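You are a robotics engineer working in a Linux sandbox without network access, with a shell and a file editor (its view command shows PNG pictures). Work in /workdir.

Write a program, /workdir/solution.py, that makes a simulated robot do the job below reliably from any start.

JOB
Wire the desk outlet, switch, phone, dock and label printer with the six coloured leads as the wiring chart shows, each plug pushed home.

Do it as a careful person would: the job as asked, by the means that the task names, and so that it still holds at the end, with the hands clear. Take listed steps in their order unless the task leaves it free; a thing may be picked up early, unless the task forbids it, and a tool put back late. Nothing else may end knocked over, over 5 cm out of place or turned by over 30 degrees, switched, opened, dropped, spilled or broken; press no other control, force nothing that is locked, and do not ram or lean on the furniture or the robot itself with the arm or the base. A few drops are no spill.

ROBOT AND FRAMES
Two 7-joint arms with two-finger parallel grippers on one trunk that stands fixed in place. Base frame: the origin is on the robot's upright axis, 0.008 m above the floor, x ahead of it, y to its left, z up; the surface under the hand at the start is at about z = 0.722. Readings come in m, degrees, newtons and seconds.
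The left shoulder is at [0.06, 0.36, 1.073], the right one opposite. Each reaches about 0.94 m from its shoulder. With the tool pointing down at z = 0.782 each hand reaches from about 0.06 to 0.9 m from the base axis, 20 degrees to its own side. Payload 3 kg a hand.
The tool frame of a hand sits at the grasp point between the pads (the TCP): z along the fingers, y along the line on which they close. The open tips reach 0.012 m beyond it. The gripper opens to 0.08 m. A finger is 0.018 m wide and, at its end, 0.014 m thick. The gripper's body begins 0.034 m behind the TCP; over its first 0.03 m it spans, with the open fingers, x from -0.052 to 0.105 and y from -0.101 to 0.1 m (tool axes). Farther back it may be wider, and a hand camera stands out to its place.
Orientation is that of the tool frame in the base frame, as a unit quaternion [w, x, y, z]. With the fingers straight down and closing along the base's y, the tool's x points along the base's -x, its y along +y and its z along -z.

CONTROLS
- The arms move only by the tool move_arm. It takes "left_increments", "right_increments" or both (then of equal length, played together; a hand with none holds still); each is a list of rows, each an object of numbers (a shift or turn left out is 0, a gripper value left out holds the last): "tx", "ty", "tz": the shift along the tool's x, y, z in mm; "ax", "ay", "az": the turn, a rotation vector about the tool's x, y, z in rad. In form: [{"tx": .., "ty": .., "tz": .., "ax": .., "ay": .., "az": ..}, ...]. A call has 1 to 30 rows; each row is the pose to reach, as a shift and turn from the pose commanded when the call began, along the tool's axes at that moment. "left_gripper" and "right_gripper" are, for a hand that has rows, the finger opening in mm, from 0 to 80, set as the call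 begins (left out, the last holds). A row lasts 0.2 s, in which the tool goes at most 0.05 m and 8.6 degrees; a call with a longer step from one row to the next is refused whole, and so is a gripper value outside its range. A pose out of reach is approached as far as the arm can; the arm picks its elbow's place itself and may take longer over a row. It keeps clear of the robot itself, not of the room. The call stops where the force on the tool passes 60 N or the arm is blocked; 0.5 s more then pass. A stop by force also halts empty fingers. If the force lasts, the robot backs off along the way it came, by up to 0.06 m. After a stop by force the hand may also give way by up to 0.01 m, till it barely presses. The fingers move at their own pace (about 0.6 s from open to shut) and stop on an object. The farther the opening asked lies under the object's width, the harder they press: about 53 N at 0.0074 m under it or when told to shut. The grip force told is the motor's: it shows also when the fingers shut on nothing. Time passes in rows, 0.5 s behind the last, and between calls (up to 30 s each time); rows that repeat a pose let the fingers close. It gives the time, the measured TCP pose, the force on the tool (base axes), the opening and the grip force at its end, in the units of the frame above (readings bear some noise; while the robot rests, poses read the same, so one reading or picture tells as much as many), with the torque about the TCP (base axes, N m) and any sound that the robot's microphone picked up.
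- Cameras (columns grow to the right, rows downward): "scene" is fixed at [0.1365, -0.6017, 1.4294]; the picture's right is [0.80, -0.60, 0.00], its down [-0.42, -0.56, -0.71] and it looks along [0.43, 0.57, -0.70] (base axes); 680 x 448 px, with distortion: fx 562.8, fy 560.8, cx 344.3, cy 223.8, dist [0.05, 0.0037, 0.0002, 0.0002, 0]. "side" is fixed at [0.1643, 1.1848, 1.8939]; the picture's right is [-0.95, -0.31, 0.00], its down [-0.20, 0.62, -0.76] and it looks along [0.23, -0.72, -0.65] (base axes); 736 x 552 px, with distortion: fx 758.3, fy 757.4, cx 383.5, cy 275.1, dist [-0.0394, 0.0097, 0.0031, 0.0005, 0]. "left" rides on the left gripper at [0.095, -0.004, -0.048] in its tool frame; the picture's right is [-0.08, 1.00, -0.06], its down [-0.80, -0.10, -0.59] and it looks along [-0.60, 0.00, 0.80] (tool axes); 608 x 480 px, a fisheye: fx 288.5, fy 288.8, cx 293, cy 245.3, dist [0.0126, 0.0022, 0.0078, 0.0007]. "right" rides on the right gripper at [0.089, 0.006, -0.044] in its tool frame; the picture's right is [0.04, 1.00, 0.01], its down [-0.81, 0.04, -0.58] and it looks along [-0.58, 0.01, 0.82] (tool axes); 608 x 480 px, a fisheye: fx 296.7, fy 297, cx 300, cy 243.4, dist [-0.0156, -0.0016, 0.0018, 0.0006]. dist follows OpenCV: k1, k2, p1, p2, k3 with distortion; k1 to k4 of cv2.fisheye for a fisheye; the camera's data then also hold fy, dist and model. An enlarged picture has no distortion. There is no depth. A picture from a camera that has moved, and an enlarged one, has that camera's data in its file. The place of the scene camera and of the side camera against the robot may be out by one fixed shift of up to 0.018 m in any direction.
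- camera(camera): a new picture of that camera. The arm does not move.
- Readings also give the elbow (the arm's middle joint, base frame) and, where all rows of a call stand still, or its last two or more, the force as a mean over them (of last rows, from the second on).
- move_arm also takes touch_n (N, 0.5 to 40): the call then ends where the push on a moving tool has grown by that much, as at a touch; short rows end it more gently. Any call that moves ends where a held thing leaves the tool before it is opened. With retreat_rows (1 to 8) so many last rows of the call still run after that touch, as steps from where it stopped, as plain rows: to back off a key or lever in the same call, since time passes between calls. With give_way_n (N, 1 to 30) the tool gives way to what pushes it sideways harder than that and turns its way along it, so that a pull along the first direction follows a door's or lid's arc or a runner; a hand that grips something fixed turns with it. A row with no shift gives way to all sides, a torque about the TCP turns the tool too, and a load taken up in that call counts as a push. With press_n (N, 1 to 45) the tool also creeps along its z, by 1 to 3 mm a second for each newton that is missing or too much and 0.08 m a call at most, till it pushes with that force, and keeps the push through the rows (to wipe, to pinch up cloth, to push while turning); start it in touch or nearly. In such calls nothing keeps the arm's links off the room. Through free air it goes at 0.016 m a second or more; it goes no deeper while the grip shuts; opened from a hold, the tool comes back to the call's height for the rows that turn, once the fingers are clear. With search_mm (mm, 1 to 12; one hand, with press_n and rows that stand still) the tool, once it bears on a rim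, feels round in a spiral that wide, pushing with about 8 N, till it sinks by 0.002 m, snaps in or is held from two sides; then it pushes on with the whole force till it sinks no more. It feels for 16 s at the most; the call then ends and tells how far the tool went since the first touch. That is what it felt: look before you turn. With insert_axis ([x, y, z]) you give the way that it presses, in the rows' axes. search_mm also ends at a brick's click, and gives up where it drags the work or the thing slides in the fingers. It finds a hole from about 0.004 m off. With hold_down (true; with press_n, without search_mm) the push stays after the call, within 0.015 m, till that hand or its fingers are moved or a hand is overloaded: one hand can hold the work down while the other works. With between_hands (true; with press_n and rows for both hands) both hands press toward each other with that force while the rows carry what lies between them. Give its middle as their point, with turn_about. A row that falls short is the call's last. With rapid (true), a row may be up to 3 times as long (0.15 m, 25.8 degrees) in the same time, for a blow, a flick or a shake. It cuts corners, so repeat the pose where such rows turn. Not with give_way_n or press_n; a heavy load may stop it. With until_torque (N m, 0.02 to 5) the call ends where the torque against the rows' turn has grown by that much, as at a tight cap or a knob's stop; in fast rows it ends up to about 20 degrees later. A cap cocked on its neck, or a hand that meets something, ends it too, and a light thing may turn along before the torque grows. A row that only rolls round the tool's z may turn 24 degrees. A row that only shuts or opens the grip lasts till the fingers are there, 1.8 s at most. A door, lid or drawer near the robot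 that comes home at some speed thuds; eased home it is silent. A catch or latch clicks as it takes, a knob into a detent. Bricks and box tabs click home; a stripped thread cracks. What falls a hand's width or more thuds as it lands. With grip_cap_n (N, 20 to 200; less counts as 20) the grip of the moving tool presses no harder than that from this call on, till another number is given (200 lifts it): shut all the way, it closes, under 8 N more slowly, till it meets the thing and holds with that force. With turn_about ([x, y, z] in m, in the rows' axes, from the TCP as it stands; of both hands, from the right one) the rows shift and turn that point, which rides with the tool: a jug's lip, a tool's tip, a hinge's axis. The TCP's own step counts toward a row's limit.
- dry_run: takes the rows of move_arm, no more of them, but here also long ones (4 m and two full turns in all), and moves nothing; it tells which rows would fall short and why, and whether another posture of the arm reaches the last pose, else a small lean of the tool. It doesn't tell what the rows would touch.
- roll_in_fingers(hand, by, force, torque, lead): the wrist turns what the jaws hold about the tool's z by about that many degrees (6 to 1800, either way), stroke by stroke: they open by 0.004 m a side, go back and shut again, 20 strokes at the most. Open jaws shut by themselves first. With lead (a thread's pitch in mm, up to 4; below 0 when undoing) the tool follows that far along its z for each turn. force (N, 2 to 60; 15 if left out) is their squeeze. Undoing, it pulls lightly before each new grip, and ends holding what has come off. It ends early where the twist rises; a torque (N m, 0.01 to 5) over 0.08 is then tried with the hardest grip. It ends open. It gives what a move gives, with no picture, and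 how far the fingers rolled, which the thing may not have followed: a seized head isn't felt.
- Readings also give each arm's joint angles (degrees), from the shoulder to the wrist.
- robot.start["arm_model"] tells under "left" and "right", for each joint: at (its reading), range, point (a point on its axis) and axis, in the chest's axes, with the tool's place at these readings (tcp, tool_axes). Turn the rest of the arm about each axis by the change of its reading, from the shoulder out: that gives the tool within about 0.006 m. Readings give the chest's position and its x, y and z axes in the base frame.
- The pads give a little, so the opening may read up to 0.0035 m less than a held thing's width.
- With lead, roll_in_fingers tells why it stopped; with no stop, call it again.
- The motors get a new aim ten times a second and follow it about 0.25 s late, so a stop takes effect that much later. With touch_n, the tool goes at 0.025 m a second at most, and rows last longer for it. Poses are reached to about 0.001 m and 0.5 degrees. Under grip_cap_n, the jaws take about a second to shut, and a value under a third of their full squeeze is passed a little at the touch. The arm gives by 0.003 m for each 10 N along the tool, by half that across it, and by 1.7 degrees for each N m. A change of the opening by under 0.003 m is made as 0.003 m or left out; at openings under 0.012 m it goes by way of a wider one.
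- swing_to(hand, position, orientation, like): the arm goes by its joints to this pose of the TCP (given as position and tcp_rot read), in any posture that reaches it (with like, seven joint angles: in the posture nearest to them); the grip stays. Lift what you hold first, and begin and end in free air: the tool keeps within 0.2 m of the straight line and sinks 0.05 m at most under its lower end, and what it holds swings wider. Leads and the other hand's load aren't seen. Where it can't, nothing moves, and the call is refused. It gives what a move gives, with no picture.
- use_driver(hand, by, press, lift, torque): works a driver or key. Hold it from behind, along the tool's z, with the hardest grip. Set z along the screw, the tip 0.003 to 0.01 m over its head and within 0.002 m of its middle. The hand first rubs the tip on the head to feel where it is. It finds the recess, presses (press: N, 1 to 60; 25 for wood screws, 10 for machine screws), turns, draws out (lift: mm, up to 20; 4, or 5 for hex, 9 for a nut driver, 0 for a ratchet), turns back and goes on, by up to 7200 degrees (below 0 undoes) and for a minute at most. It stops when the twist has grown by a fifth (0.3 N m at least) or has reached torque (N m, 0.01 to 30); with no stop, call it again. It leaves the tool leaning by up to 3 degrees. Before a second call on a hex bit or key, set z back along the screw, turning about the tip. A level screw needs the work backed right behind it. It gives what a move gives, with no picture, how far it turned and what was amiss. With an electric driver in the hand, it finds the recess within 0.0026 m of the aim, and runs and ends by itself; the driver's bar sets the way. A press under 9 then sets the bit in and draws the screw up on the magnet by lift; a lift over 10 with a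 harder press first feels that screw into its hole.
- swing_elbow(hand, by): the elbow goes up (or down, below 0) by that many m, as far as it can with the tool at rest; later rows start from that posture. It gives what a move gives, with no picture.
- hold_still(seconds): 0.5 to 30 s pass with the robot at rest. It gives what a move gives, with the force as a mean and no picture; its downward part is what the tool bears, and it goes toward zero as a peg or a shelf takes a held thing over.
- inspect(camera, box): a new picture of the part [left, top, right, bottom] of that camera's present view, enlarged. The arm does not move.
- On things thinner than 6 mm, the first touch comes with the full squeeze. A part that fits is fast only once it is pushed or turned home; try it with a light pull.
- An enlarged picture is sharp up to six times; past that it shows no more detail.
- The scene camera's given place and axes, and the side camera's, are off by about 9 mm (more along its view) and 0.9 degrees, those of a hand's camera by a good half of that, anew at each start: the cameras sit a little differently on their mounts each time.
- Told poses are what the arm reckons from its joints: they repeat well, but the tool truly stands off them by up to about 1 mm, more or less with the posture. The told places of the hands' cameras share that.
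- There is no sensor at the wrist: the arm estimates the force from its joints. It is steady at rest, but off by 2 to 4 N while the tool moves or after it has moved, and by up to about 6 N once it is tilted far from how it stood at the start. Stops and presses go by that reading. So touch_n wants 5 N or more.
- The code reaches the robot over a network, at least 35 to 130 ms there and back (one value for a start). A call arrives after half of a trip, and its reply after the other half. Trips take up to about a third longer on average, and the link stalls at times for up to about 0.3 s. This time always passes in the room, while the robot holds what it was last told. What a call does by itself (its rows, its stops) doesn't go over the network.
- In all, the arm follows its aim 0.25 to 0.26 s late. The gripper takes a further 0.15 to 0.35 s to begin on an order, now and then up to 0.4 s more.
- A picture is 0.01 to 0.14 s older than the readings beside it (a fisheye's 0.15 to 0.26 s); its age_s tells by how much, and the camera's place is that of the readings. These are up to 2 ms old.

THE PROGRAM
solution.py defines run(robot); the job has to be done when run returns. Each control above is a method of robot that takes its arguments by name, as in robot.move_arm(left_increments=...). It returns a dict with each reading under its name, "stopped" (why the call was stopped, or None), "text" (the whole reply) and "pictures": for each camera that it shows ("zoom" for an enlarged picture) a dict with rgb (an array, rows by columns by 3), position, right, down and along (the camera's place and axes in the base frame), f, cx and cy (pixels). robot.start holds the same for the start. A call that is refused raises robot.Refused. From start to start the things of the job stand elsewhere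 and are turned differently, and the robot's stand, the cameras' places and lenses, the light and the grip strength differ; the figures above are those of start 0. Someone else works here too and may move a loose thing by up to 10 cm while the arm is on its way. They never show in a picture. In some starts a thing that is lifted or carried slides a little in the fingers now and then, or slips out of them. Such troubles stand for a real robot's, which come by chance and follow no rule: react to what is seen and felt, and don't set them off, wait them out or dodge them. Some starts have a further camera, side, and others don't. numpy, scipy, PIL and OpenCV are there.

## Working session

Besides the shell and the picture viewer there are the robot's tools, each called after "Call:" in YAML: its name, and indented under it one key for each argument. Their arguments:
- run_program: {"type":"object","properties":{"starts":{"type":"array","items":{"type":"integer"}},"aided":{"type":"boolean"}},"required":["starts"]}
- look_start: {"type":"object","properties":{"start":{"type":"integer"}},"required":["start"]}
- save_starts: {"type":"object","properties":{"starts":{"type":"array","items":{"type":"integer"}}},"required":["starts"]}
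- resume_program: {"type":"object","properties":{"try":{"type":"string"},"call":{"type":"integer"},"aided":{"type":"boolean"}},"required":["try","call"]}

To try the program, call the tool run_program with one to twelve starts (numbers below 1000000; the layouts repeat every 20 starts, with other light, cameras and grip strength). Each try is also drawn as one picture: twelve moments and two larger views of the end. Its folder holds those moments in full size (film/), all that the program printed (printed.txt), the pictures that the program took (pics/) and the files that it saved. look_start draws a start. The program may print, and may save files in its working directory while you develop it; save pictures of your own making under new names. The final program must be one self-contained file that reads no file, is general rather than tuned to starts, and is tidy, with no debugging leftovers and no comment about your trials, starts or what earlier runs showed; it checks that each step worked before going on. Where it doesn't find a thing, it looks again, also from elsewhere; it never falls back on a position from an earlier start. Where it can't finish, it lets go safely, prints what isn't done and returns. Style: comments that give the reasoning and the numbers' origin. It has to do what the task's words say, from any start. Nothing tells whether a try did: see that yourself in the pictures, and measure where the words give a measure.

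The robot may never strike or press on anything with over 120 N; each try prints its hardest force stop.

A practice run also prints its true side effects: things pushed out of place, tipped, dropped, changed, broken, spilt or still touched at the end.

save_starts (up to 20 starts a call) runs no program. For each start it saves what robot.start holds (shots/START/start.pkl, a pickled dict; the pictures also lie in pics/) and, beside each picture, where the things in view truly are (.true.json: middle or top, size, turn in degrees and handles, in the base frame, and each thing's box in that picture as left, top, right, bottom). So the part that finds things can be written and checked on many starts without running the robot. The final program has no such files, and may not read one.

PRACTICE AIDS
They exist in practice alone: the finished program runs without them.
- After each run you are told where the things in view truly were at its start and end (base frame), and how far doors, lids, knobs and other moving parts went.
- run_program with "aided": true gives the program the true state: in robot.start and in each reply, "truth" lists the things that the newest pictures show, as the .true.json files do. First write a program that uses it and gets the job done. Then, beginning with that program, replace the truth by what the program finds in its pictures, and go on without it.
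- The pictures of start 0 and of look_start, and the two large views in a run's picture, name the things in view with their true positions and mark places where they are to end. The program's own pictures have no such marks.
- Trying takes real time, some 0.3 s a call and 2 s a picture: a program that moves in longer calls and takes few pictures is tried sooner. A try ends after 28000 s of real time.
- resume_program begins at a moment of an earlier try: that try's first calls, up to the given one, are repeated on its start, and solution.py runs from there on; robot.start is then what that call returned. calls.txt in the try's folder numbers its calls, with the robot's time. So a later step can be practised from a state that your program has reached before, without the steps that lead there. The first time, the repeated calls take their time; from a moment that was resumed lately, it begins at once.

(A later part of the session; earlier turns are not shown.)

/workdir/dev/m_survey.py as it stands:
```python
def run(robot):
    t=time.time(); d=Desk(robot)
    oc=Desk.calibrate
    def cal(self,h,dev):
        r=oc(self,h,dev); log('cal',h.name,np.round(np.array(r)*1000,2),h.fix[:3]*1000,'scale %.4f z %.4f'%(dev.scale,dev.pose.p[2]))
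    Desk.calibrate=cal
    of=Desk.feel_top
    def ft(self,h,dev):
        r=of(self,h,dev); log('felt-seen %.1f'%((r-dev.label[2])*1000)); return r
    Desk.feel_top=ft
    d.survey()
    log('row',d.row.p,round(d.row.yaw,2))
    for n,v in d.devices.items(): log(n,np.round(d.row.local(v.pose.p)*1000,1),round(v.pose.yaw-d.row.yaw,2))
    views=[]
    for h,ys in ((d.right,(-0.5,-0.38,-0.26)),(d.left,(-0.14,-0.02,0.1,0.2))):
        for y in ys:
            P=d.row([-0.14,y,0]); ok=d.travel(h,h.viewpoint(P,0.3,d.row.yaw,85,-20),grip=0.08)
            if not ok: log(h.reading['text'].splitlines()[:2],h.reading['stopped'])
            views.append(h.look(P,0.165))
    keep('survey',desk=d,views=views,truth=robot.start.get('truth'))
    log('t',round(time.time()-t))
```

```bash
cd /workdir && cat src/m_survey.py
```

```text
# ------------------------------------------------------------------ getting to know the desk

# The kit's scale, the desk's height and an uncalibrated camera each change how large a print looks.
UNSURE_SIZES = np.arange(0.88, 1.17, 0.02)


class Desk:
    """The hands and what they have found out about the desk."""

    def __init__(self, robot):
        self.robot = robot
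        reading = robot.hold_still(seconds=0.5)
        self.left, self.right = self.hands = [Hand(robot, name, reading) for name in ("left", "right")]
        self.devices = {name: Device(name) for name in MODELS}
        # The desk's height as the job states it serves until it has been measured.
        self.row, self.scale, self.wiring, self.active = Pose([0, 0, 0.722]), 1.0, None, self.left

    @property
    def level(self):
        return self.row.p[2]

    def survey(self):
        self.find_switch()
        self.calibrate(self.left, self.devices["SWITCH"])
        self.take_row()
        self.read_wiring()
        for name in ("OUTLET", "PHONE"):
            self.locate(self.left, self.devices[name])
        self.calibrate(self.right, self.devices["DOCK"])
        self.locate(self.right, self.devices["PRINTER"])
        # The line through the outer screwed-down devices gives the row's direction to 0.1 degrees.
        axes = turn("z", heading(self.devices["OUTLET"].pose.p - self.devices["DOCK"].pose.p) - 90)
        self.row = Pose(self.row.p, axes)
        self.scale = (self.devices["SWITCH"].scale + self.devices["DOCK"].scale) / 2
        for device in self.devices.values():
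            device.scale = self.scale
            if not device.model.loose:
                device.pose = Pose(device.pose.p, axes)

    def take_row(self):
        """The screwed-down switch gives the frame of the row, in which the others are sought."""
        switch = self.devices["SWITCH"]
        self.row, self.scale = switch.pose, switch.scale
        for device in self.devices.values():
            device.scale = self.scale
            device.pose = Pose(self.row([0, device.model.place * MM, 0]), self.row.R)

    def find_switch(self):
        """The switch is the one large blue thing; its print confirms it."""
        switch = self.devices["SWITCH"]
        sheet = Sheet.level([0.65, 0, self.level + switch.model.height * MM], 0, 1.4, 0.8, 3 * MM)
        for place in (None, (0.42, 0.2, 1.08), (0.35, 0.35, 1.05), (0.45, 0.13, 1.0)):
            for hand in self.hands:
                if place:
                    hand.move(Pose(np.multiply(place, [1, hand.side, 1]), tool_axes(0)), rest=3)
                top = hand.glance().flatten(sheet, border=cv2.BORDER_CONSTANT) + 3
                hue, saturation = hue_and_saturation(top / np.median(top[top.sum(2) > 60], 0))
                blue = (abs(wrap(hue - HUES["blue"])) < 30) & (saturation > 0.3)
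                _, place_on_sheet = peak_of(blur(blue.astype(np.float32), 8))
                spot = sheet.point(place_on_sheet)
                switch.pose = Pose(spot - [0.02, 0, switch.model.height * MM])
                if switch.search(hand.look(spot, 0.11), 0.05, 36, UNSURE_SIZES):
                    return self.take_row()
        raise Stuck("the switch was not found")

    def park(self, hand):
        """Take a hand up and out of the other's way."""
        goal = Pose([0.47, 0.55 * hand.side, 1.0], tool_axes(0))
        if norm(hand.aim.p - goal.p) > 0.02:
            hand.move(self.raised(hand.aim), goal, rest=1)

    def raised(self, pose):
        """High enough for the fingers to pass over the printer's lid, which is 0.10 m high."""
        return pose.shifted(UP * max(self.level + 0.135 - pose.p[2], 0))

    def travel(self, hand, goal, grip):
        """Move an empty hand by a way that passes over the devices, and feel its way down from there."""
        self.park(self.left if hand is self.right else self.right)
        self.active, over = hand, self.raised(goal)
        way = [self.raised(hand.aim), over]
        if abs(wrap(way[0].yaw - over.yaw)) > 120:
            way.insert(1, Pose(way[0].p, tool_axes(0)))
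        # Down among the devices the fingers mustn't open.
        if way[0].p[2] > hand.aim.p[2] + 0.03:
            hand.move(way.pop(0))
        if over.p[2] < goal.p[2] + 0.01:
            return hand.move(*way[:-1], goal, rest=3, grip=grip)
        return hand.move(*way, grip=grip) and hand.move(goal, step=5 * MM, rest=3, touch_n=10)

    def spot(self, hand, device, sizes=(1.0,)):
        """Find a device by its top, from one side after the other; gives the picture."""
        for yaw, elevation in ((0, 62), (25, 55), (-25, 55), (0, 45)):
            self.travel(hand, hand.viewpoint(device.label, 0.26, self.row.yaw + yaw, elevation, 0), grip=0.08)
            if device.search(hand.look(device.label, 0.17), 0.11, 54, sizes):
                view = hand.look(device.label, 0.08)
                if device.search(view, 0.01, 3, sizes):
                    return view
        raise Stuck(f"the {device.name.lower()} was not found")

    def locate(self, hand, device):
        device.fit([device.sight(self.spot(hand, device), device.top)], "xyt")

    def calibrate(self, hand, device):
        if not any(self.try_calibration(hand, device) for _ in range(3)):
            raise Stuck(f"the {hand.name} camera could not be calibrated")

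    def try_calibration(self, hand, device):
        """The camera sits some 5 mm off its told place. Views of one fixed print, with the wrist
        turned about all three axes, give that error, and then the desk's height and the scale."""
        self.spot(hand, device, UNSURE_SIZES)
        views = []
        for distance, yaw, elevation, lean, roll in (
                (0.25, 0, 60, 0, 0), (0.2, 60, 55, 0, 0), (0.22, 0, 55, 0, 24), (0.2, -60, 55, 0, 0),
                (0.22, 0, 55, 0, -24), (0.22, 0, 70, -18, 0), (0.2, 0, 38, 24, 0), (0.18, 28, 38, 8, 0),
                (0.18, -28, 38, 8, 0), (0.17, 0, 42, 0, 0)):
            hand.move(hand.viewpoint(device.label, distance, device.pose.yaw + yaw, elevation, lean, roll), rest=4)
            views.append(hand.look(device.at(8, 0, 45), 0.08))
        height, sizes = None, UNSURE_SIZES
        for _ in range(2):
            views = [View(view.shot, hand.fix) for view in views]
            sightings = [device.sight(view, device.top) for view in views if device.search(view, 0.02, 3, sizes)]
            if sum(len(marks) > 2 for _, _, marks in sightings) < 7:
                return False
            fix, miss = fit_mount(sightings, height)
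            trace("mount", hand.name, fix * np.repeat([1000, 57.3], 3), miss / MM, len(sightings))
            if miss > MM:
                return False
            hand.fix = fix
            device.fit([(View(view.shot, fix), face, marks) for view, face, marks in sightings], "xyzts")
            height, sizes = height or self.feel_top(hand, device), (1.0,)
            if height is None:
                return False
        low = [View(view.shot, hand.fix) for view in views[-4:]]
        return device.fit([device.sight(view, face) for view in low for face in (device.top, device.front)], "xyzts") < MM

    def feel_top(self, hand, device):
        """The height of a device's top, by a light touch of the shut fingers on its print."""
        # Turned to the right, the gripper's body stays off the taller neighbour on that side.
        for lean in np.radians([0, 8, 16, 24]):
            tips = TIPS * np.cos(lean) + 6.5 * MM * np.sin(lean)
            on_top = Pose(device.label + tips * UP, tool_axes(device.pose.yaw - 30, np.degrees(lean)))
            if hand.stretch(on_top) < 0.69:
                break
        hand.move(on_top.shifted(0.05 * UP), step=0.02, grip=0.004, rest=4)
        free = (hand.move(on_top.shifted(9 * MM * UP), step=5 * MM, rest=2, touch_n=7)
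                and hand.move(on_top.shifted(-10 * MM * UP), step=MM, touch_n=7, loaded=True))
        height = hand.pose.p[2] - tips
        hand.move(on_top.shifted(0.05 * UP), rest=3)
        return None if free else height

    def read_wiring(self):
        axes = self.row.R @ turn("y", 25) @ [[0, 0, 1], [-1, 0, 0], [0, -1, 0]]
        plane = Pose(self.row([0.215, -0.155, 0.252]), axes)
        for hand, yaw, elevation in ((self.left, -10, 14), (self.left, 0, 22), (self.right, 10, 14)):
            self.travel(hand, hand.viewpoint(plane.p, 0.42, self.row.yaw + yaw, elevation, 30), grip=0.08)
            self.wiring = read_chart(hand.look(plane.p, 0.31), plane)
            if self.wiring:
                return
        raise Stuck("the wiring chart could not be read")
```

```bash
cd /workdir && cat src/n_wiring.py
```

```text
# ------------------------------------------------------------------ watching the work

class Watcher(Desk):
    """Keeps track of the devices, of what is in their sockets and of the loose plugs.

    An `end` is a lead's socket, as (device name, port index)."""

    def __init__(self, robot):
        super().__init__(robot)
        # For each end that has its plug in it, how far that stands out.
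        self.gaps = {}
        # By colour, points of the cords as last seen from above.
        self.threads = {}

    @property
    def colours(self):
        return {end: colour for colour, ends in self.wiring.items() for end in ends}

    def is_home(self, end):
        """A plug that hasn't passed its detent stands out by 2.5 mm and more."""
        return self.gaps.get(end, np.inf) < 1.2 * MM

    def seat(self, end, gap=0.0):
        """The pose of a plug in this socket."""
        return self.devices[end[0]].socket(end[1]) @ Pose([-BODY / 2 * self.scale * MM - gap, 0, 0])

    def seated(self, but=None):
        return [Plug(self.colours[end], 1.0, self.seat(end, gap)) for end, gap in self.gaps.items() if end != but]

    def solids(self, but=None):
        """What the hand must not meet: desk, devices, what stands on them or holds them, seated plugs."""
        boxes = [(self.row, (-600, 400, -1000, 700, -50, 0))]
        for device in self.devices.values():
            width, depth, height = np.array(device.model[:3]) * self.scale
            boxes.append((device.pose, (0, depth, -width / 2, width / 2, 0, height)))
            boxes.append((device.pose, np.array(EXTRAS.get(device.name, SCREW_TAB)) * self.scale))
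        return Boxes(boxes + [(plug.pose, (-18, 13, -8, 8, -7, 7)) for plug in self.seated(but)])

    def nearer_hand(self, *points):
        axes = tool_axes(self.row.yaw, 8)
        return min(self.hands, key=lambda hand: max(hand.stretch(Pose(point, axes)) for point in points))

    def view_from(self, hand, point, radius, distance, yaw, elevation):
        """A picture of a ball round the point; yaw counts from the row's direction."""
        self.travel(hand, hand.viewpoint(point, distance, self.row.yaw + yaw, elevation, min(72 - elevation, 5)), grip=0.08)
        return hand.look(point, radius)

    def measure(self, hand, device):
        """A device's pose as this hand sees it from close by, and what is in its sockets."""
        for _ in range(3):
            front = device.at(0, 0, 42)
            views = [self.view_from(hand, front, 0.088, 0.19, wrap(device.pose.yaw - self.row.yaw) + yaw, 50)
                     for yaw in (-25, 25)]
            if device.search(views[0], 0.02, 9):
                sightings = [device.sight(view, face) for view in views for face in (device.top, device.front)]
                if all(marks for _, _, marks in sightings[::2]) and device.fit(sightings) < 0.6 * MM:
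                    break
            device.pose = Pose([*device.pose.p[:2], self.level], device.pose.R)
            self.locate(hand, device)
        else:
            raise Stuck(f"the {device.name.lower()} could not be measured")
        device.seen_by = hand
        found = []
        for end in [end for end in self.colours if end[0] == device.name]:
            score, pose = max((fit_plug(views, self.colours[end], self.scale, self.seat(end, gap * MM),
                                        (2.5, 0.5, 0.8, 3, 3, 2), bands=(1.5, 1.0, 0.6), nose=False) for gap in (0, 4, 8)),
                              key=lambda fit: fit[0])
            off = self.seat(end).local(pose.p)
            self.gaps.pop(end, None)
            if score > GOOD_FIT and norm(off[1:]) < 4 * MM:
                self.gaps[end] = -off[0]
            found += [end[1], score, off / MM]
        trace("measure", device.name, hand.name, self.row.local(device.pose.p) / MM, wrap(device.pose.yaw - self.row.yaw), *found, views=views, desk=self, name=device.name)

    def overview(self, yaw, elevation):
        """By colour, what look like loose plugs from above, the likeliest first."""
        # The leads lie within 0.45 m to either side of the row's middle.
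        middles = [self.row([-0.14, y, 7 * MM]) for y in sorted((0.14, -0.14, -0.42), reverse=self.active is self.left)]
        views = [self.view_from(self.nearer_hand(middle), middle, 0.19, 0.33, yaw, elevation) for middle in middles]
        sheets = [Sheet.level(middle, self.row.yaw, 0.36, 0.32, 1.25 * MM) for middle in middles]
        self.threads = {colour: np.concatenate([cord_points(view, sheet, colour) for view, sheet in zip(views, sheets)])
                        for colour in LEADS}
        found = {colour: self.loose_plugs(colour, views, sheets) for colour, ends in self.wiring.items()
                 if not all(end in self.gaps for end in ends)}
        trace("scan", views=views, middles=middles, plugs=[plug for plugs in found.values() for plug in plugs[:3]], desk=self)
        return found

    def loose_plugs(self, colour, views, sheets):
        seated, solids, plugs = self.seated(), self.solids(), []
        guesses = [plug for view, sheet in zip(views, sheets) for plug in guess_plugs(view, sheet, colour, self.scale)
                   if all(norm(np.cross(other.pose.p - view.pose.p, unit(plug.pose.p - view.pose.p))) > 9 * MM
                          for other in seated if other.colour == colour or colour not in HUES)]
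        for plug in sorted(guesses, key=lambda plug: -plug.score):
            if solids.depth_of(plug.pose.p[None]) < 0 and all(norm(plug.pose.p - other.pose.p) > 11 * MM for other in plugs):
                plugs.append(plug)
        known = [plug for plug in seated + plugs if plug.colour == colour and plug.score > SURE_GUESS]
        if len(known) == 1:
            # A plug that other cords lie across is found at the end of its own cord.
            cord = follow_cord(self.threads[colour], cord_start(known[0], self.scale, sheets[0].centre[2]))
            if len(cord) > 40:
                plugs.append(Plug(colour, SURE_GUESS, cord[-3]))
        return sorted(plugs, key=lambda plug: -plug.score)

    def study(self, hand, point):
        """The loose plugs and all cords round a point, from three close views."""
        views = [self.view_from(hand, point, 0.08, 0.23, yaw, elevation) for yaw, elevation in ((-50, 54), (0, 84), (50, 54))]
        views.insert(0, views.pop(1))
        middle, seated, solids = np.r_[point[:2], self.level + 7 * MM], self.seated(), self.solids()
        plugs = find_plugs(views, Sheet.level(middle, self.row.yaw, 0.19, 0.19, 1.25 * MM), LEADS, self.scale, self.level)
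        plugs = [plug for plug in plugs if solids.depth_of(plug.pose.p[None]) < -2 * MM]
        cords = carve_cords(views, Sheet.level(middle, self.row.yaw, 0.14, 0.14, MM), plugs + seated, self.scale, self.level)
        cords = {colour: points[solids.depth_of(points + 2 * MM * UP) < -3 * MM] for colour, points in cords.items()}
        trace("study", views=views, plugs=plugs, cords=cords, point=point, desk=self)
        return plugs, cords

    def clutter(self, plugs, cords):
        return np.concatenate([*cords.values(), *(part for plug in plugs for part in plug_points(plug, self.scale))])

    def free_place(self, end):
        """The pose for a plug on the emptiest patch of desk before a socket."""
        across = self.row.local(self.seat(end).p)[1]
        places = box_points([-0.19, max(across - 0.1, -0.5), 7 * MM], [-0.09, min(across + 0.1, 0.2), 7 * MM], 0.01)
        room = cKDTree(np.concatenate(list(self.threads.values()))).query(self.row(places), 6)[0][:, -1]
        return self.row @ Pose(places[np.argmax(np.minimum(room, 0.035) - 0.1 * abs(places[:, 1] - across))])


# ------------------------------------------------------------------ the wiring

def times_among(plugs, plug):
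    return sum(other.colour == plug.colour and norm((other.pose.p - plug.pose.p)[:2]) < 0.015 for other in plugs)


class Wirer(Watcher):
    """Takes the plugs to their sockets, one after the other."""

    def __init__(self, robot):
        super().__init__(robot)
        # The plugs, as they lay, with which something has gone wrong.
        self.setbacks = []
        # Supposed plugs that a closer look didn't find.
        self.phantoms = []

    def back_up(self, device):
        """The phone and the printer slide more easily than a plug goes in, so the rail behind them
        has to hold them: two fingers ease them square against it. True if that had to be done."""
        if not device.model.loose or device.backed_at and np.all(
                abs(device.backed_at.twist_to(device.pose)[[0, 5]]) < [3 * MM, np.radians(2)]):
            return False
        hand = self.nearer_hand(device.pose.p)
        # The phone belongs between switch and dock, the printer beyond the dock.
        beside = (("DOCK", 1), ("SWITCH", -1)) if device.name == "PHONE" else (("DOCK", -1.5), ("DOCK", -1))
        slot = [self.row.local(self.devices[name].at(0, side * (MODELS[name].width + device.model.width + 8) / 2, 0))[1]
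                for name, side in beside]
        self.measure(hand, device)
        # Their feet mostly hold them with under 15 N, but can with over 30 N.
        for newtons in (15, 21, 28, 36, 40, 40):
            before = device.pose
            across = np.clip(self.row.local(device.at(device.model.depth / 2, 0, 0))[1], *slot)
            square = self.row @ Pose([(RAIL - device.model.depth) * self.scale * MM, across, before.p[2] - self.level])
            start, opening = before @ Pose([-8 * MM, 0, 0]), device.model.width * 0.55 * MM
            # A low push doesn't tip the device; at 38 mm the hand still clears plugs that lie on the desk.
            for height in range(38, 70, 5):
                fingers = Pose([-13 * MM, 0, height * MM], tool_axes(0, 24))
                if hand_boxes(start @ fingers, opening).gap_to(self.solids()) > 3 * MM:
                    break
            if self.travel(hand, start @ fingers, grip=opening):
                free = hand.move(square @ fingers, square @ Pose([6 * MM, 0, 0]) @ fingers,
                                 step=40 / newtons * MM, touch_n=newtons, loaded=True)
                trace("pushed", device.name, free, hand.force)
                device.pose = Pose([*(hand.pose @ fingers.inverse()).p[:2], before.p[2]], turn("z", heading(-hand.pose.ahead)))
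                hand.move(hand.aim.shifted(-0.01 * device.pose.ahead), step=0.01)
            self.measure(hand, device)
            left_over = device.pose.twist_to(square)
            if abs(left_over[0]) < 4 * MM and abs(left_over[5]) < np.radians(1.5):
                break
        device.backed_at = device.pose
        return True

    # -------------------------------------------------------------- handling

    def take(self, hand, grasp, width):
        """Go down from over a grasp and shut; True if something of this width is in the fingers."""
        if not hand.move(grasp.pose, step=4 * MM, rest=2, touch_n=9):
            trace("touched", hand.pose.local(grasp.pose.p) / MM, hand.force)
            if norm(hand.pose.p - grasp.pose.p) > 4 * MM:
                self.let_go(hand, grasp.opening)
                return False
            hand.move(hand.aim @ Pose([0, 0, -MM]))
        hand.move(rest=3, grip=0.0, loaded=True)
        trace("gripped", hand.opening / MM, width / MM, hand.force)
        # The pads give by about 1 mm; a cord caught beside a plug adds 3 mm.
        if abs(hand.opening + MM - width) > (1.4 * MM if width > 2 * CORD * MM else 3 * MM):
            self.let_go(hand, grasp.opening)
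            return False
        return True

    def let_go(self, hand, opening):
        hand.move(rest=3, grip=opening, loaded=True)
        hand.move(hand.aim @ Pose([0, 0, -0.045]), step=0.01)

    def pick(self, hand, plug, grasp):
        """The plug's pose in the tool's frame, or None if it isn't in the fingers."""
        if not self.travel(hand, grasp.pose @ Pose([0, 0, -0.04]), grip=grasp.opening):
            return None
        pose, width, _ = upright(plug, self.scale)
        view = hand.look(pose.p, 0.04)
        score, now = fit_plug([view], plug.colour, self.scale, plug.pose, (2, 2, 0.3, 2, 1, 4))
        moved = pose.local(now.p)
        trace("hover", score, moved / MM, views=[view], plugs=[plug._replace(pose=now, score=score)], desk=self)
        if score < 0.4 or abs(moved[0]) > 4 * MM or abs(moved[1]) > 3 * MM:
            return None
        if not self.take(hand, grasp._replace(pose=grasp.pose.shifted(pose.R[:, 1] * moved[1])), width):
            return None
        return as_gripped(hand.pose, pose)

    def carry(self, hand, goal, *first):
        """Take what is held over the other plugs and clear of the devices to a pose."""
        solids, start = self.solids(), (hand.aim, *first)[-1] @ Pose([0, 0, -0.02])
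        for height in self.level + np.arange(0.06, 0.14, 0.01):
            high = [pose.shifted(UP * max(height - pose.p[2], 0)) for pose in (start, goal)]
            twist = high[0].twist_to(high[1])
            if all(hand_boxes(high[0].nudged(twist * part), 0.04).gap_to(solids) > 6 * MM for part in np.linspace(0, 1, 20)):
                break
        arrived = hand.move(*first, start, *high, goal, step=5 * MM, rest=3, touch_n=12)
        trace("carried", arrived, hand.force, hand.opening / MM, hand.reading["stopped"])
        return arrived

    def put_down(self, hand, held, end):
        """Lay what is held on a free patch of the desk."""
        if hand.opening > MM:
            # The plug is to point at the devices, as far as the wrist allows.
            wrist = heading(-hand.aim.ahead) - wrap((hand.aim @ held).yaw - self.row.yaw)
            place = self.free_place(end) @ Pose(R=turn("z", np.clip(wrist, -90, 90) - wrist))
            if not self.carry(hand, place @ held.inverse(), hand.aim.shifted(-0.02 * self.row.ahead)):
                hand.move(Pose([*hand.aim.p[:2], self.level + 0.02], hand.aim.R), step=4 * MM, touch_n=8)
        self.let_go(hand, hand.opening + 10 * MM)

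    def draw_out(self, hand, plug, end, plugs, cords):
        """Pull a plug that the fingers can't get at into the open by its cord."""
        clutter, solids = self.clutter(plugs, cords), self.solids()
        cord = follow_cord(cords[plug.colour], cord_start(plug, self.scale))
        if len(cord) < 4:
            return
        pinch = plan_pinch(hand, cord, self.level, solids, clutter)
        if not pinch or pinch.crowding > 1.5:
            plugs, cords = self.study(hand, cord[-1]([0.03, 0, 0]))
            cord += follow_cord(cords[plug.colour], cord[-1])[1:]
            pinch = plan_pinch(hand, cord[:-3] or cord, self.level, solids, np.r_[clutter, self.clutter(plugs, cords)])
        trace("pinch", len(cord), pinch and (pinch.cost, pinch.crowding), cord=cord, pinch=pinch)
        if (pinch and self.travel(hand, pinch.pose @ Pose([0, 0, -0.04]), grip=pinch.opening)
                and self.take(hand, pinch, (CORD + 1) * MM)):
            spot = min(cord, key=lambda spot: norm((spot.p - pinch.pose.p)[:2]))
            away = unit(unit(spot.ahead * [1, 1, 0]) - self.row.ahead)
            hand.move(hand.aim.shifted(0.03 * away + 6 * MM * UP), step=4 * MM, touch_n=10)
            along = heading(-hand.aim.ahead * np.sign(hand.aim.ahead @ spot.ahead))
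            lead = Pose(pinch.pose([0, 0, 4 * MM]), turn("z", along)) @ Pose([min(norm(spot.p - plug.pose.p), 0.06), 0, 0])
            self.put_down(hand, pinch.pose.inverse() @ lead, end)

    # -------------------------------------------------------------- plugging in

    def present(self, hand, colour, held, end, *first):
        """Bring the held plug's nose before its socket; gives its pose in the hand and its seat as seen there."""
        device, seat = self.devices[end[0]], self.seat(end)
        nose = SHAPES[LEADS[colour]].nose * self.scale * MM
        # Low enough for the camera to look over the plug at the whole mouth.
        eye, gap = held.local(hand.mount.p), nose + 22 * MM
        drop = min((eye[2] - 7 * MM) / (BODY / 2 * MM - eye[0]) * gap - 15 * MM, 0)
        if not self.carry(hand, seat @ Pose([-gap, 0, drop]) @ held.inverse(), *first):
            return None
        view = hand.look(hand.pose(held([0.01, 0, 0.004])), 0.028)
        score, seen = fit_held(view, hand.pose, colour, self.scale, held)
        trace("held", score, views=[view], plugs=[Plug(colour, score, hand.pose @ seen)], desk=self, tool=hand.pose, held=held)
        held = seen
        mouth = device.sight(view, device.front)[2].get(len(device.across) + end[1])
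        if mouth is not None:
            socket = device.socket(end[1])
            eye, ray = socket.local(view.pose.p), view.rays(mouth) @ socket.R
            seat = seat @ Pose((eye - ray * eye[0] / ray[0]) * [0, 1, 1])
            trace("mouth", (eye - ray * eye[0] / ray[0]) / MM)
        if score < 0.3 or hand_boxes(seat @ held.inverse(), hand.opening).gap_to(self.solids(end)) < -MM:
            return None
        # The joints' friction leaves the hand half a millimetre off its aim, which is trimmed on the way.
        trim = np.zeros(3)
        for gap in nose + np.array([9, 5, 2]) * MM:
            if not hand.move(seat @ Pose(trim - [gap, 0, 0]) @ held.inverse(), step=2.5 * MM, rest=3, touch_n=10):
                break
            trim -= 0.8 * seat.local((hand.pose @ held)([BODY / 2 * MM + nose, 0, 0])) * [0, 1, 1]
        return (held, seat) if seat.local((hand.pose @ held).p)[0] > -nose - 6 * MM else None

    def push_home(self, hand, colour, held, seat):
        """Push the plug in; True if it is far enough in to be let go."""
        nose, snaps = SHAPES[LEADS[colour]].nose * self.scale * MM, hand.snaps

        def gap():
            return -seat.local((hand.pose @ held).p)[0]

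        def push(newtons):
            # The arm gives by 0.3 mm for each newton.
            way = gap() + (0.3 * newtons + 5) * MM
            free = hand.move(hand.aim.shifted(way * seat.ahead), step=MM, touch_n=newtons, loaded=True)
            trace("push", newtons, free, seat.local((hand.pose @ held).p) / MM, (hand.pose.p - hand.aim.p) @ seat.R / MM, hand.force @ seat.R, hand.snaps - snaps)

        def feel(newtons):
            hand.move(rest=5, press_n=newtons, search_mm=4, insert_axis=list(seat.ahead @ hand.aim.R), loaded=True)
            hand.aim, hand.aim_samples = hand.pose, 0
            trace("search", newtons, seat.local((hand.pose @ held).p) / MM, hand.force @ seat.R, hand.snaps - snaps, hand.reading["stopped"])

        # A nose that has found the mouth slides half way in under 10 N; the detent takes up to 30 N.
        push(10)
        if gap() > 0.72 * nose:
            feel(20)
            if gap() > nose - 2 * MM:
                return False
        for newtons in (28, 40):
            # Following the socket's sideways pull keeps the nose from binding.
            hand.move(Pose(hand.pose.p, hand.aim.R), loaded=True)
            push(newtons)
            if hand.snaps > snaps:
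                return True
        if gap() > 2.5 * MM:
            feel(44)
        return gap() < nose / 2

    def plug_in(self, hand, plug, end, grasp, covered):
        """Take a plug to its socket and push it home, or else lay it down again."""
        held = self.pick(hand, plug, grasp)
        if not held:
            return
        # A cord that lies over the nose would be carried along, so the plug first backs out from under it.
        first = [hand.aim.shifted(-0.025 * (hand.aim @ held).ahead * [1, 1, 0] + 3 * MM * UP)] if covered else []
        ready = (held, self.seat(end)) if end in self.gaps else self.present(hand, plug.colour, held, end, *first)
        if ready and self.push_home(hand, plug.colour, *ready):
            view = hand.look(hand.pose(held([0.01, 0, 0.004])), 0.028)
            trace("pushed", views=[view], plugs=[Plug(plug.colour, 0, hand.pose @ ready[0])], desk=self, tool=hand.pose, held=ready[0])
            self.let_go(hand, hand.opening + 9 * MM)
        else:
            self.put_down(hand, held, end)
        self.measure(hand, self.devices[end[0]])

    # -------------------------------------------------------------- the order of work

    def hand_for(self, plug, end):
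        """The nearer hand that reaches both a plug and its socket; the other gets a turn after setbacks."""
        poses = [Pose(pose.p, tool_axes(pose.yaw, 15)) for pose in (plug.pose, self.seat(end))]
        able = sorted((hand for hand in self.hands if all(map(hand.reaches, poses))),
                      key=lambda hand: max(map(hand.stretch, poses)))
        return able[times_among(self.setbacks, plug) // 3 % len(able)] if able else self.nearer_hand(plug.pose.p)

    def choices(self, found):
        """(cost, plug, end) for what could be done next."""
        for end in self.gaps:
            if not self.is_home(end):
                plug = Plug(self.colours[end], 1.0, self.seat(end, self.gaps[end]))
                yield 4 * times_among(self.setbacks, plug) - 5, plug, end
        loose = {}
        for colour, plugs in found.items():
            ends = [end for end in self.wiring[colour] if end not in self.gaps]
            plugs = [plug for plug in plugs if times_among(self.phantoms, plug) < (1 if plug.score < SURE_GUESS else 3)]
            loose[colour] = ends, plugs[:len(ends)]
        for ends, plugs in loose.values():
            if len(plugs) == 2:
                # The lead's left plug goes to its left socket, or the cord would be twisted.
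                left = np.cross(UP, plugs[0].pose.ahead + plugs[1].pose.ahead + self.row.ahead)
                plugs = sorted(plugs, key=lambda plug: -plug.pose.p @ left)
            for side, plug, end in zip((1, -1), plugs, ends):
                seat = self.seat(end)
                cost = 4 * times_among(self.setbacks, plug) + 40 * max(0.62 - plug.score, 0) + len(ends) + 4 * (len(ends) - len(plugs))
                for other in (other for _, others in loose.values() for other in others if other is not plug):
                    x, y, _ = seat.local(other.pose.p)
                    # A plug that lies before the socket would end under this one or its cord.
                    cost += 4 * ramp(x, -0.16, -0.06) * ramp(abs(y), 0.05, 0.025)
                    # Of a lead's two plugs that one goes first which needn't pass the other.
                    cost += 5 * (other.colour == plug.colour) * ramp(side * y, -0.03, 0.01)
                yield cost + 3 * norm(plug.pose.p - seat.p), plug, end

    def attempt(self, rough, end):
        """Deal with one plug; False if nothing was touched, so that the overview still holds."""
        device, hand, troubles = self.devices[end[0]], self.hand_for(rough, end), times_among(self.setbacks, rough)
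        if device.seen_by is not hand or device.model.loose or end in self.gaps:
            self.measure(hand, device)
        if self.back_up(device) or self.is_home(end):
            return True
        self.setbacks.append(rough)
        plugs, cords = self.study(hand, rough.pose.p)
        last = any(other in self.gaps for other in self.wiring[rough.colour])
        mine = [plug for plug in plugs if plug.colour == rough.colour
                and norm((plug.pose.p - rough.pose.p)[:2]) < (0.045 if last else 0.02)]
        if end in self.gaps:
            mine = [rough._replace(pose=self.seat(end, self.gaps[end]))]
        if not mine:
            self.phantoms.append(rough)
            if troubles and rough.score >= SURE_GUESS:
                self.draw_out(hand, rough, end, plugs, cords)
            return rough.score >= SURE_GUESS
        plug = min(mine, key=lambda plug: norm(plug.pose.p - rough.pose.p))
        clutter = self.clutter([other for other in plugs if other is not plug], cords)
        x, y, z = upright(plug, self.scale)[0].local(clutter).T
        covered = np.sum((x > 0) & (x < 0.028) & (abs(y) < 0.01) & (z > 5 * MM)) > 20
        clutter = clutter[(np.hypot(y, z) > 6 * MM) & (np.hypot(x, y) < 0.05)]
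        grasp = plan_grasp(hand, plug, self.scale, self.seat(end), self.solids(end), clutter)
        trace("plan", plug.colour, end, hand.name, self.row.local(plug.pose.p) / MM, covered, plug=plug, grasp=grasp, clutter=clutter, desk=self)
        # Fingers nudge aside what is a little in their way; a worse place may clear as other leads go.
        if grasp and (end in self.gaps or grasp.crowding < (2, 3.5, 1, -1)[troubles % 4]):
            self.plug_in(hand, plug, end, grasp, covered)
        elif troubles and end not in self.gaps:
            self.draw_out(hand, plug, end, plugs, cords)
        else:
            return False
        return True

    def wire(self):
        for device in self.devices.values():
            self.back_up(device)
        found = None
        for _ in range(60):
            if all(map(self.is_home, self.colours)):
                for device in self.devices.values():
                    self.measure(self.nearer_hand(device.pose.p), device)
                if all(map(self.is_home, self.colours)):
                    return
            for yaw, elevation in ((0, 84), (0, 84), (40, 66), (-40, 66), (0, 55)):
                found = found or self.overview(yaw, elevation)
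                choices = list(self.choices(found))
                if choices:
                    break
                found = None
            else:
                raise Stuck("a plug was not found")
            cost, plug, end = min(choices, key=lambda choice: choice[0])
            trace("CHOSE", plug.colour, end, cost)
            if self.attempt(plug, end):
                found = None
            trace("RESULT", plug.colour, end, self.is_home(end))
        raise Stuck("too many attempts failed")

    def stand_clear(self):
        """Set down whatever is still held, and take both hands away from the work."""
        hand = self.active
        if hand.reading[hand.name + "_grip_force"] > 10 and hand.opening > MM:
            hand.move(Pose([*hand.aim.p[:2], self.level + 0.02], hand.aim.R), step=4 * MM, touch_n=8)
            self.let_go(hand, hand.opening + 10 * MM)
        self.park(hand)


def run(robot):
    wirer = Wirer(robot)
    try:
        wirer.survey()
        wirer.wire()
    except (Stuck, robot.Refused) as trouble:
        print(f"Stopped: {trouble}.")
    finally:
        wirer.stand_clear()
    missing = [f"{name} {port}" for name, model in MODELS.items() for index, (port, _) in enumerate(model.ports)
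               if not wirer.is_home((name, index))]
    print("Not plugged home: " + ", ".join(missing) if missing else "All twelve plugs are home.")


def trace(*args, **kept):
    pass
```

```bash
cd /workdir && cat src/g_grasp.py && cat src/c_chart.py
```

```text
# ------------------------------------------------------------------ choosing a grasp

class Boxes:
    """A set of boxes, each given by a frame and its (x, x, y, y, z, z) bounds in mm."""

    def __init__(self, framed_bounds):
        frames, bounds = zip(*framed_bounds)
        bounds = np.reshape(bounds, (-1, 3, 2)) * MM
        self.middles = np.array([frame(middle) for frame, middle in zip(frames, bounds.mean(2))])
        self.axes, self.halves = np.array([frame.R.T for frame in frames]), np.ptp(bounds, axis=2) / 2

    def gap_to(self, other):
        """The least gap between one of these and one of those, by separating axes; below 0 they overlap."""
        mine, theirs = np.broadcast_arrays(self.axes[:, None], other.axes[None])
        crossed = np.cross(mine[:, :, :, None], theirs[:, :, None]).reshape(*mine.shape[:2], 9, 3)
        lines = np.concatenate([mine, theirs, unit(crossed + 1e-6)], 2)
        apart = abs(np.einsum("ijkc,ijc->ijk", lines, self.middles[:, None] - other.middles))
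        apart -= (abs(lines @ mine.swapaxes(2, 3)) * self.halves[:, None, None]).sum(3)
        apart -= (abs(lines @ theirs.swapaxes(2, 3)) * other.halves[:, None]).sum(3)
        return apart.max(2).min()

    def depth_of(self, points):
        """How deep each point lies in the boxes; below 0 outside."""
        local = np.einsum("iac,nic->nia", self.axes, points[:, None] - self.middles)
        return (self.halves - abs(local)).min(2).max(1)


FINGER_WIDTH, FINGER_THICKNESS = 18 * MM, 16.5 * MM
# Tool frame, mm, with 2 mm to spare: the gripper's body, the box on its far side, the camera, the wrist.
HAND_PARTS = ((-26, 26, -103, 103, -100, -32), (-54, -26, -32, 32, -85, -36), (76, 108, -24, 24, -85, -36),
              (-52, 52, -52, 52, -250, -90))


def hand_boxes(pose, opening):
    """The hand at a pose; the fingers' tips have bevelled corners, and their roots are thicker."""
    pad = opening / 2 / MM
    fingers = [(-width, width, side * pad, side * (pad + thick), -34, end)
               for width, thick, end in ((6.5, 14, 12.5), (9.5, 15, 10), (11, 24, -10)) for side in (-1, 1)]
    return Boxes((pose, bounds) for bounds in (*HAND_PARTS, *fingers))


def intrusion(pose, opening, clutter):
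    """How far, in mm, clutter reaches into the way of fingers that come down and shut."""
    x, y, z = pose.local(clutter).T
    depth = np.minimum.reduce([FINGER_WIDTH / 2 + MM - abs(x), opening / 2 + FINGER_THICKNESS - abs(y),
                               (TIPS - z) / 2])
    # The mean of the deepest dozen, so that a few stray points don't count.
    return np.sort(np.r_[depth[depth > 0], np.zeros(12)])[-12:].mean() / MM


Grasp = namedtuple("Grasp", "cost crowding pose opening")


def upright(plug, scale):
    """The plug's pose with the roll nearest to level that its socket takes, and its width and height so."""
    shape = SHAPES[LEADS[plug.colour]]
    rolls = (0, 90, 180, 270) if shape.nose_width == shape.nose_height else (0, 180)
    roll = max(rolls, key=lambda angle: (plug.pose.R @ turn("x", angle))[2, 2])
    return plug.pose @ Pose(R=turn("x", roll)), *np.roll(shape[:2], roll // 90) * scale * MM


def cheapest(hand, options, solids, clutter):
    """Of (cost, tool pose, opening), cheapest first, the best that the hand reaches and has room for."""
    best = None
    for cost, tool, opening in options:
        if best and cost >= best.cost:
            break
        crowding = intrusion(tool, opening, clutter)
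        if ((not best or cost + 1.5 * crowding < best.cost) and hand.reaches(tool)
                and hand_boxes(tool, opening).gap_to(solids) > 0.7 * MM
                and hand_boxes(tool @ Pose([0, 0, -0.02]), opening).gap_to(solids) > 0.7 * MM):
            best = Grasp(cost + 1.5 * crowding, crowding, tool, opening)
    return best


def plan_grasp(hand, plug, scale, seat, solids, clutter):
    """The best grasp of a plug with which the hand is clear both here and with the plug in its seat.

    Shutting fingers turn a plug into line with them, so they may stand somewhat askew to it."""
    pose, width, height = upright(plug, scale)
    yaw, pitch, lying = Rotation.from_matrix(pose.R).as_euler("ZYX", degrees=True)
    holds = []
    for lean, back, short in itertools.product((-10, 0, 8, 15, 22, 30), (-1, 3, 6, 10), (1.3, 3, 4.7, 6.5)):
        # The finger tips end `short` of the plug's underside.
        grip = Pose([-back * MM, 0, TIPS + (short + abs(lean) / 15) * MM - height / 2], tool_axes(0, lean))
        if hand_boxes(seat @ grip, width + 8 * MM).gap_to(solids) > MM and hand.reaches(seat @ grip):
            cost = abs(lean - 8) / 20 + (back - 4) ** 2 / 40 + 8 * (short * MM / height) ** 2
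            holds.append((cost + max(hand.stretch(seat @ grip) - 0.65, 0) * 40, grip))
    stances = [(abs(askew) / 8 + abs(roll - lying) / 10 + abs(roll) / 40 + 0.5 * (roll != 0) + (6 - room) / 6,
                Pose(pose.p, turn("z", yaw + askew) @ turn("y", pitch) @ turn("x", roll)),
                width + (2 * room + abs(askew) / 3.5 + abs(roll - lying) / 6) * MM)
               for askew, roll, room in itertools.product((0, -8, 8, -15, 15), (0, lying / 2, lying), (6, 4.5, 3.5))
               if abs(roll - lying) < 20]
    pairs = sorted(itertools.product(holds, stances), key=lambda pair: pair[0][0] + pair[1][0])
    return cheapest(hand, ((cost + more, stance @ grip, opening) for (cost, grip), (more, stance, opening) in pairs),
                    solids, clutter)


def plan_pinch(hand, cord, floor, solids, clutter):
    """The best grasp of a cord, given as poses from its plug on: the nearer the plug the better."""
    # Carved from three views, the cord itself comes out about twice as high as wide.
    axis = np.concatenate([spot(np.outer([-6, -3, 0, 3], [MM, 0, 0])) for spot in cord])
    own = cKDTree(axis * [1, 1, 0.5]).query(clutter * [1, 1, 0.5])[0] < 5.5 * MM
    options = [(index / 8 + abs(askew) / 25 + about / 180 + (14 - opening) / 10,
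                Pose([*spot.p[:2], max(spot.p[2] - 6 * MM, floor + MM) + TIPS], tool_axes(spot.yaw + 180 + about + askew)),
                (opening + abs(askew) / 3) * MM)
               for index, spot in enumerate(cord)
               for askew, about, opening in itertools.product((0, -20, 20, -40, 40), (0, 180), (14, 10))]
    return cheapest(hand, sorted(options, key=lambda option: option[0]), solids, clutter[~own])


def as_gripped(tool, pose):
    """A plug's pose in the tool's frame once the pads have turned it into line and centred it."""
    held = tool.inverse() @ pose
    ahead, between = unit(held.ahead * [1, 0, 1]), held.local([0, 0, 0])[0]
    left = unit(np.cross(held.R[:, 2], ahead))
    return Pose((held.p + between * held.ahead) * [1, 0, 1] - between * ahead, np.c_[ahead, left, np.cross(ahead, left)])


def fit_held(view, tool, colour, scale, held):
    """The score and the pose, in the tool's frame, of the plug between the fingers.

    One view from behind tells a shift along the plug, or a tilt, less well than the grasp itself
    did. So these are believed only where they fit clearly better, as after a slip."""
    snug = fit_plug([view], colour, scale, tool @ held, (0.3, 1, 1, 5, 0.5, 0.3), bands=(1.0, 0.6, 0.35, 0.25))
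    slipped = max((fit_plug([view], colour, scale, tool @ held @ Pose([shift * MM, 0, 0]), (3, 1.5, 3, 6, 8, 0.3),
                            bands=(1.6, 1.0, 0.6, 0.35, 0.25)) for shift in (-5, 0, 5)), key=lambda fit: fit[0])
    trace("fits", *(a for fit in (snug, slipped) for a in (fit[0], (tool @ held).twist_to(fit[1]) * np.repeat([1000, 57.3], 3))))
    score, pose = slipped if slipped[0] > snug[0] + 0.12 else snug
    held, shape = tool.inverse() @ pose, SHAPES[LEADS[colour]]
    if shape.nose_width == shape.nose_height:
        # A round nose goes in at any roll, so the hand may stay level.
        held = held @ Pose(R=turn("x", np.degrees(np.arctan2(held.R[1, 2], held.R[1, 1]))))
    return score, held


# ------------------------------------------------------------------ the chart

LEADS = {"yellow": "net", "blue": "net", "red": "net", "green": "audio", "black": "power", "white": "usb"}
HUES = {"red": 0, "yellow": 48, "green": 135, "blue": 218}
# The chart leans back 25 degrees behind the row. In mm on it: the boxes of its five titles, and
# the twelve terminals from left to right, whose lines run down from 54 to 69 mm under the titles.
CHART_TITLES = (("OUTLET", -234.0, 0, 68.0, 12.5), ("SWITCH", -119.7, 0, 96.6, 18.0), ("PHONE", 7.0, 0, 89.8, 18.4),
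                ("DOCK", 128.6, 0, 73.8, 18.4), ("PRINTER", 228.6, 0, 61.2, 10.0))
CHART_TERMINALS = (-249.0, -217.0, -151.4, -118.9, -86.4, -27.7, 6.3, 40.3, 97.1, 128.1, 159.2, 228.1)


def hue_and_saturation(rgb):
    """Of a float picture that has been divided by the colour of something white or grey."""
    hsv = cv2.cvtColor(np.asarray(rgb, np.float32), cv2.COLOR_RGB2HSV)
    return hsv[..., 0], hsv[..., 1]


def read_chart(view, plane):
    """The two (device, port index) pairs of each colour, or None if the reading makes no sense."""
    titles = Print(CHART_TITLES, -1)
    sheet = Sheet(plane.p, plane.R[:, 0], plane.R[:, 1], 0.75, 0.22, MM)
    score, middle, angle, size = search_print(view, sheet, titles, np.arange(-2, 2.1, 0.5),
                                              np.arange(0.96, 1.09, 0.008))
    if score < 0.4:
        return None
    axes = plane.R @ turn("z", -angle)
    ports = [(name, index, kind) for name, model in MODELS.items() for index, (_, kind) in enumerate(model.ports)]
    wiring = {colour: [] for colour in LEADS}
    for u, (name, index, kind) in zip(CHART_TERMINALS, ports):
        centre = middle + axes[:, :2] @ ([u, 61.5] - titles.middle) * size * MM
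        across = np.median(view.flatten(Sheet(centre, axes[:, 0], axes[:, 1], 24 * MM, 12 * MM, 0.5 * MM)), 0)
        line = across[22:27].mean(0) / np.median(np.r_[across[:10], across[-10:]], 0)
        hue, saturation = (value[0, 0] for value in hue_and_saturation([[line]]))
        if saturation > 0.3 and np.ptp(line) > 0.12:
            colour = min(HUES, key=lambda c: abs(wrap(hue - HUES[c])))
        else:
            colour = "white" if line.mean() > 0.6 else "black"
        if LEADS[colour] == kind:
            wiring[colour].append((name, index))
    return wiring if all(len(ends) == 2 for ends in wiring.values()) else None
```

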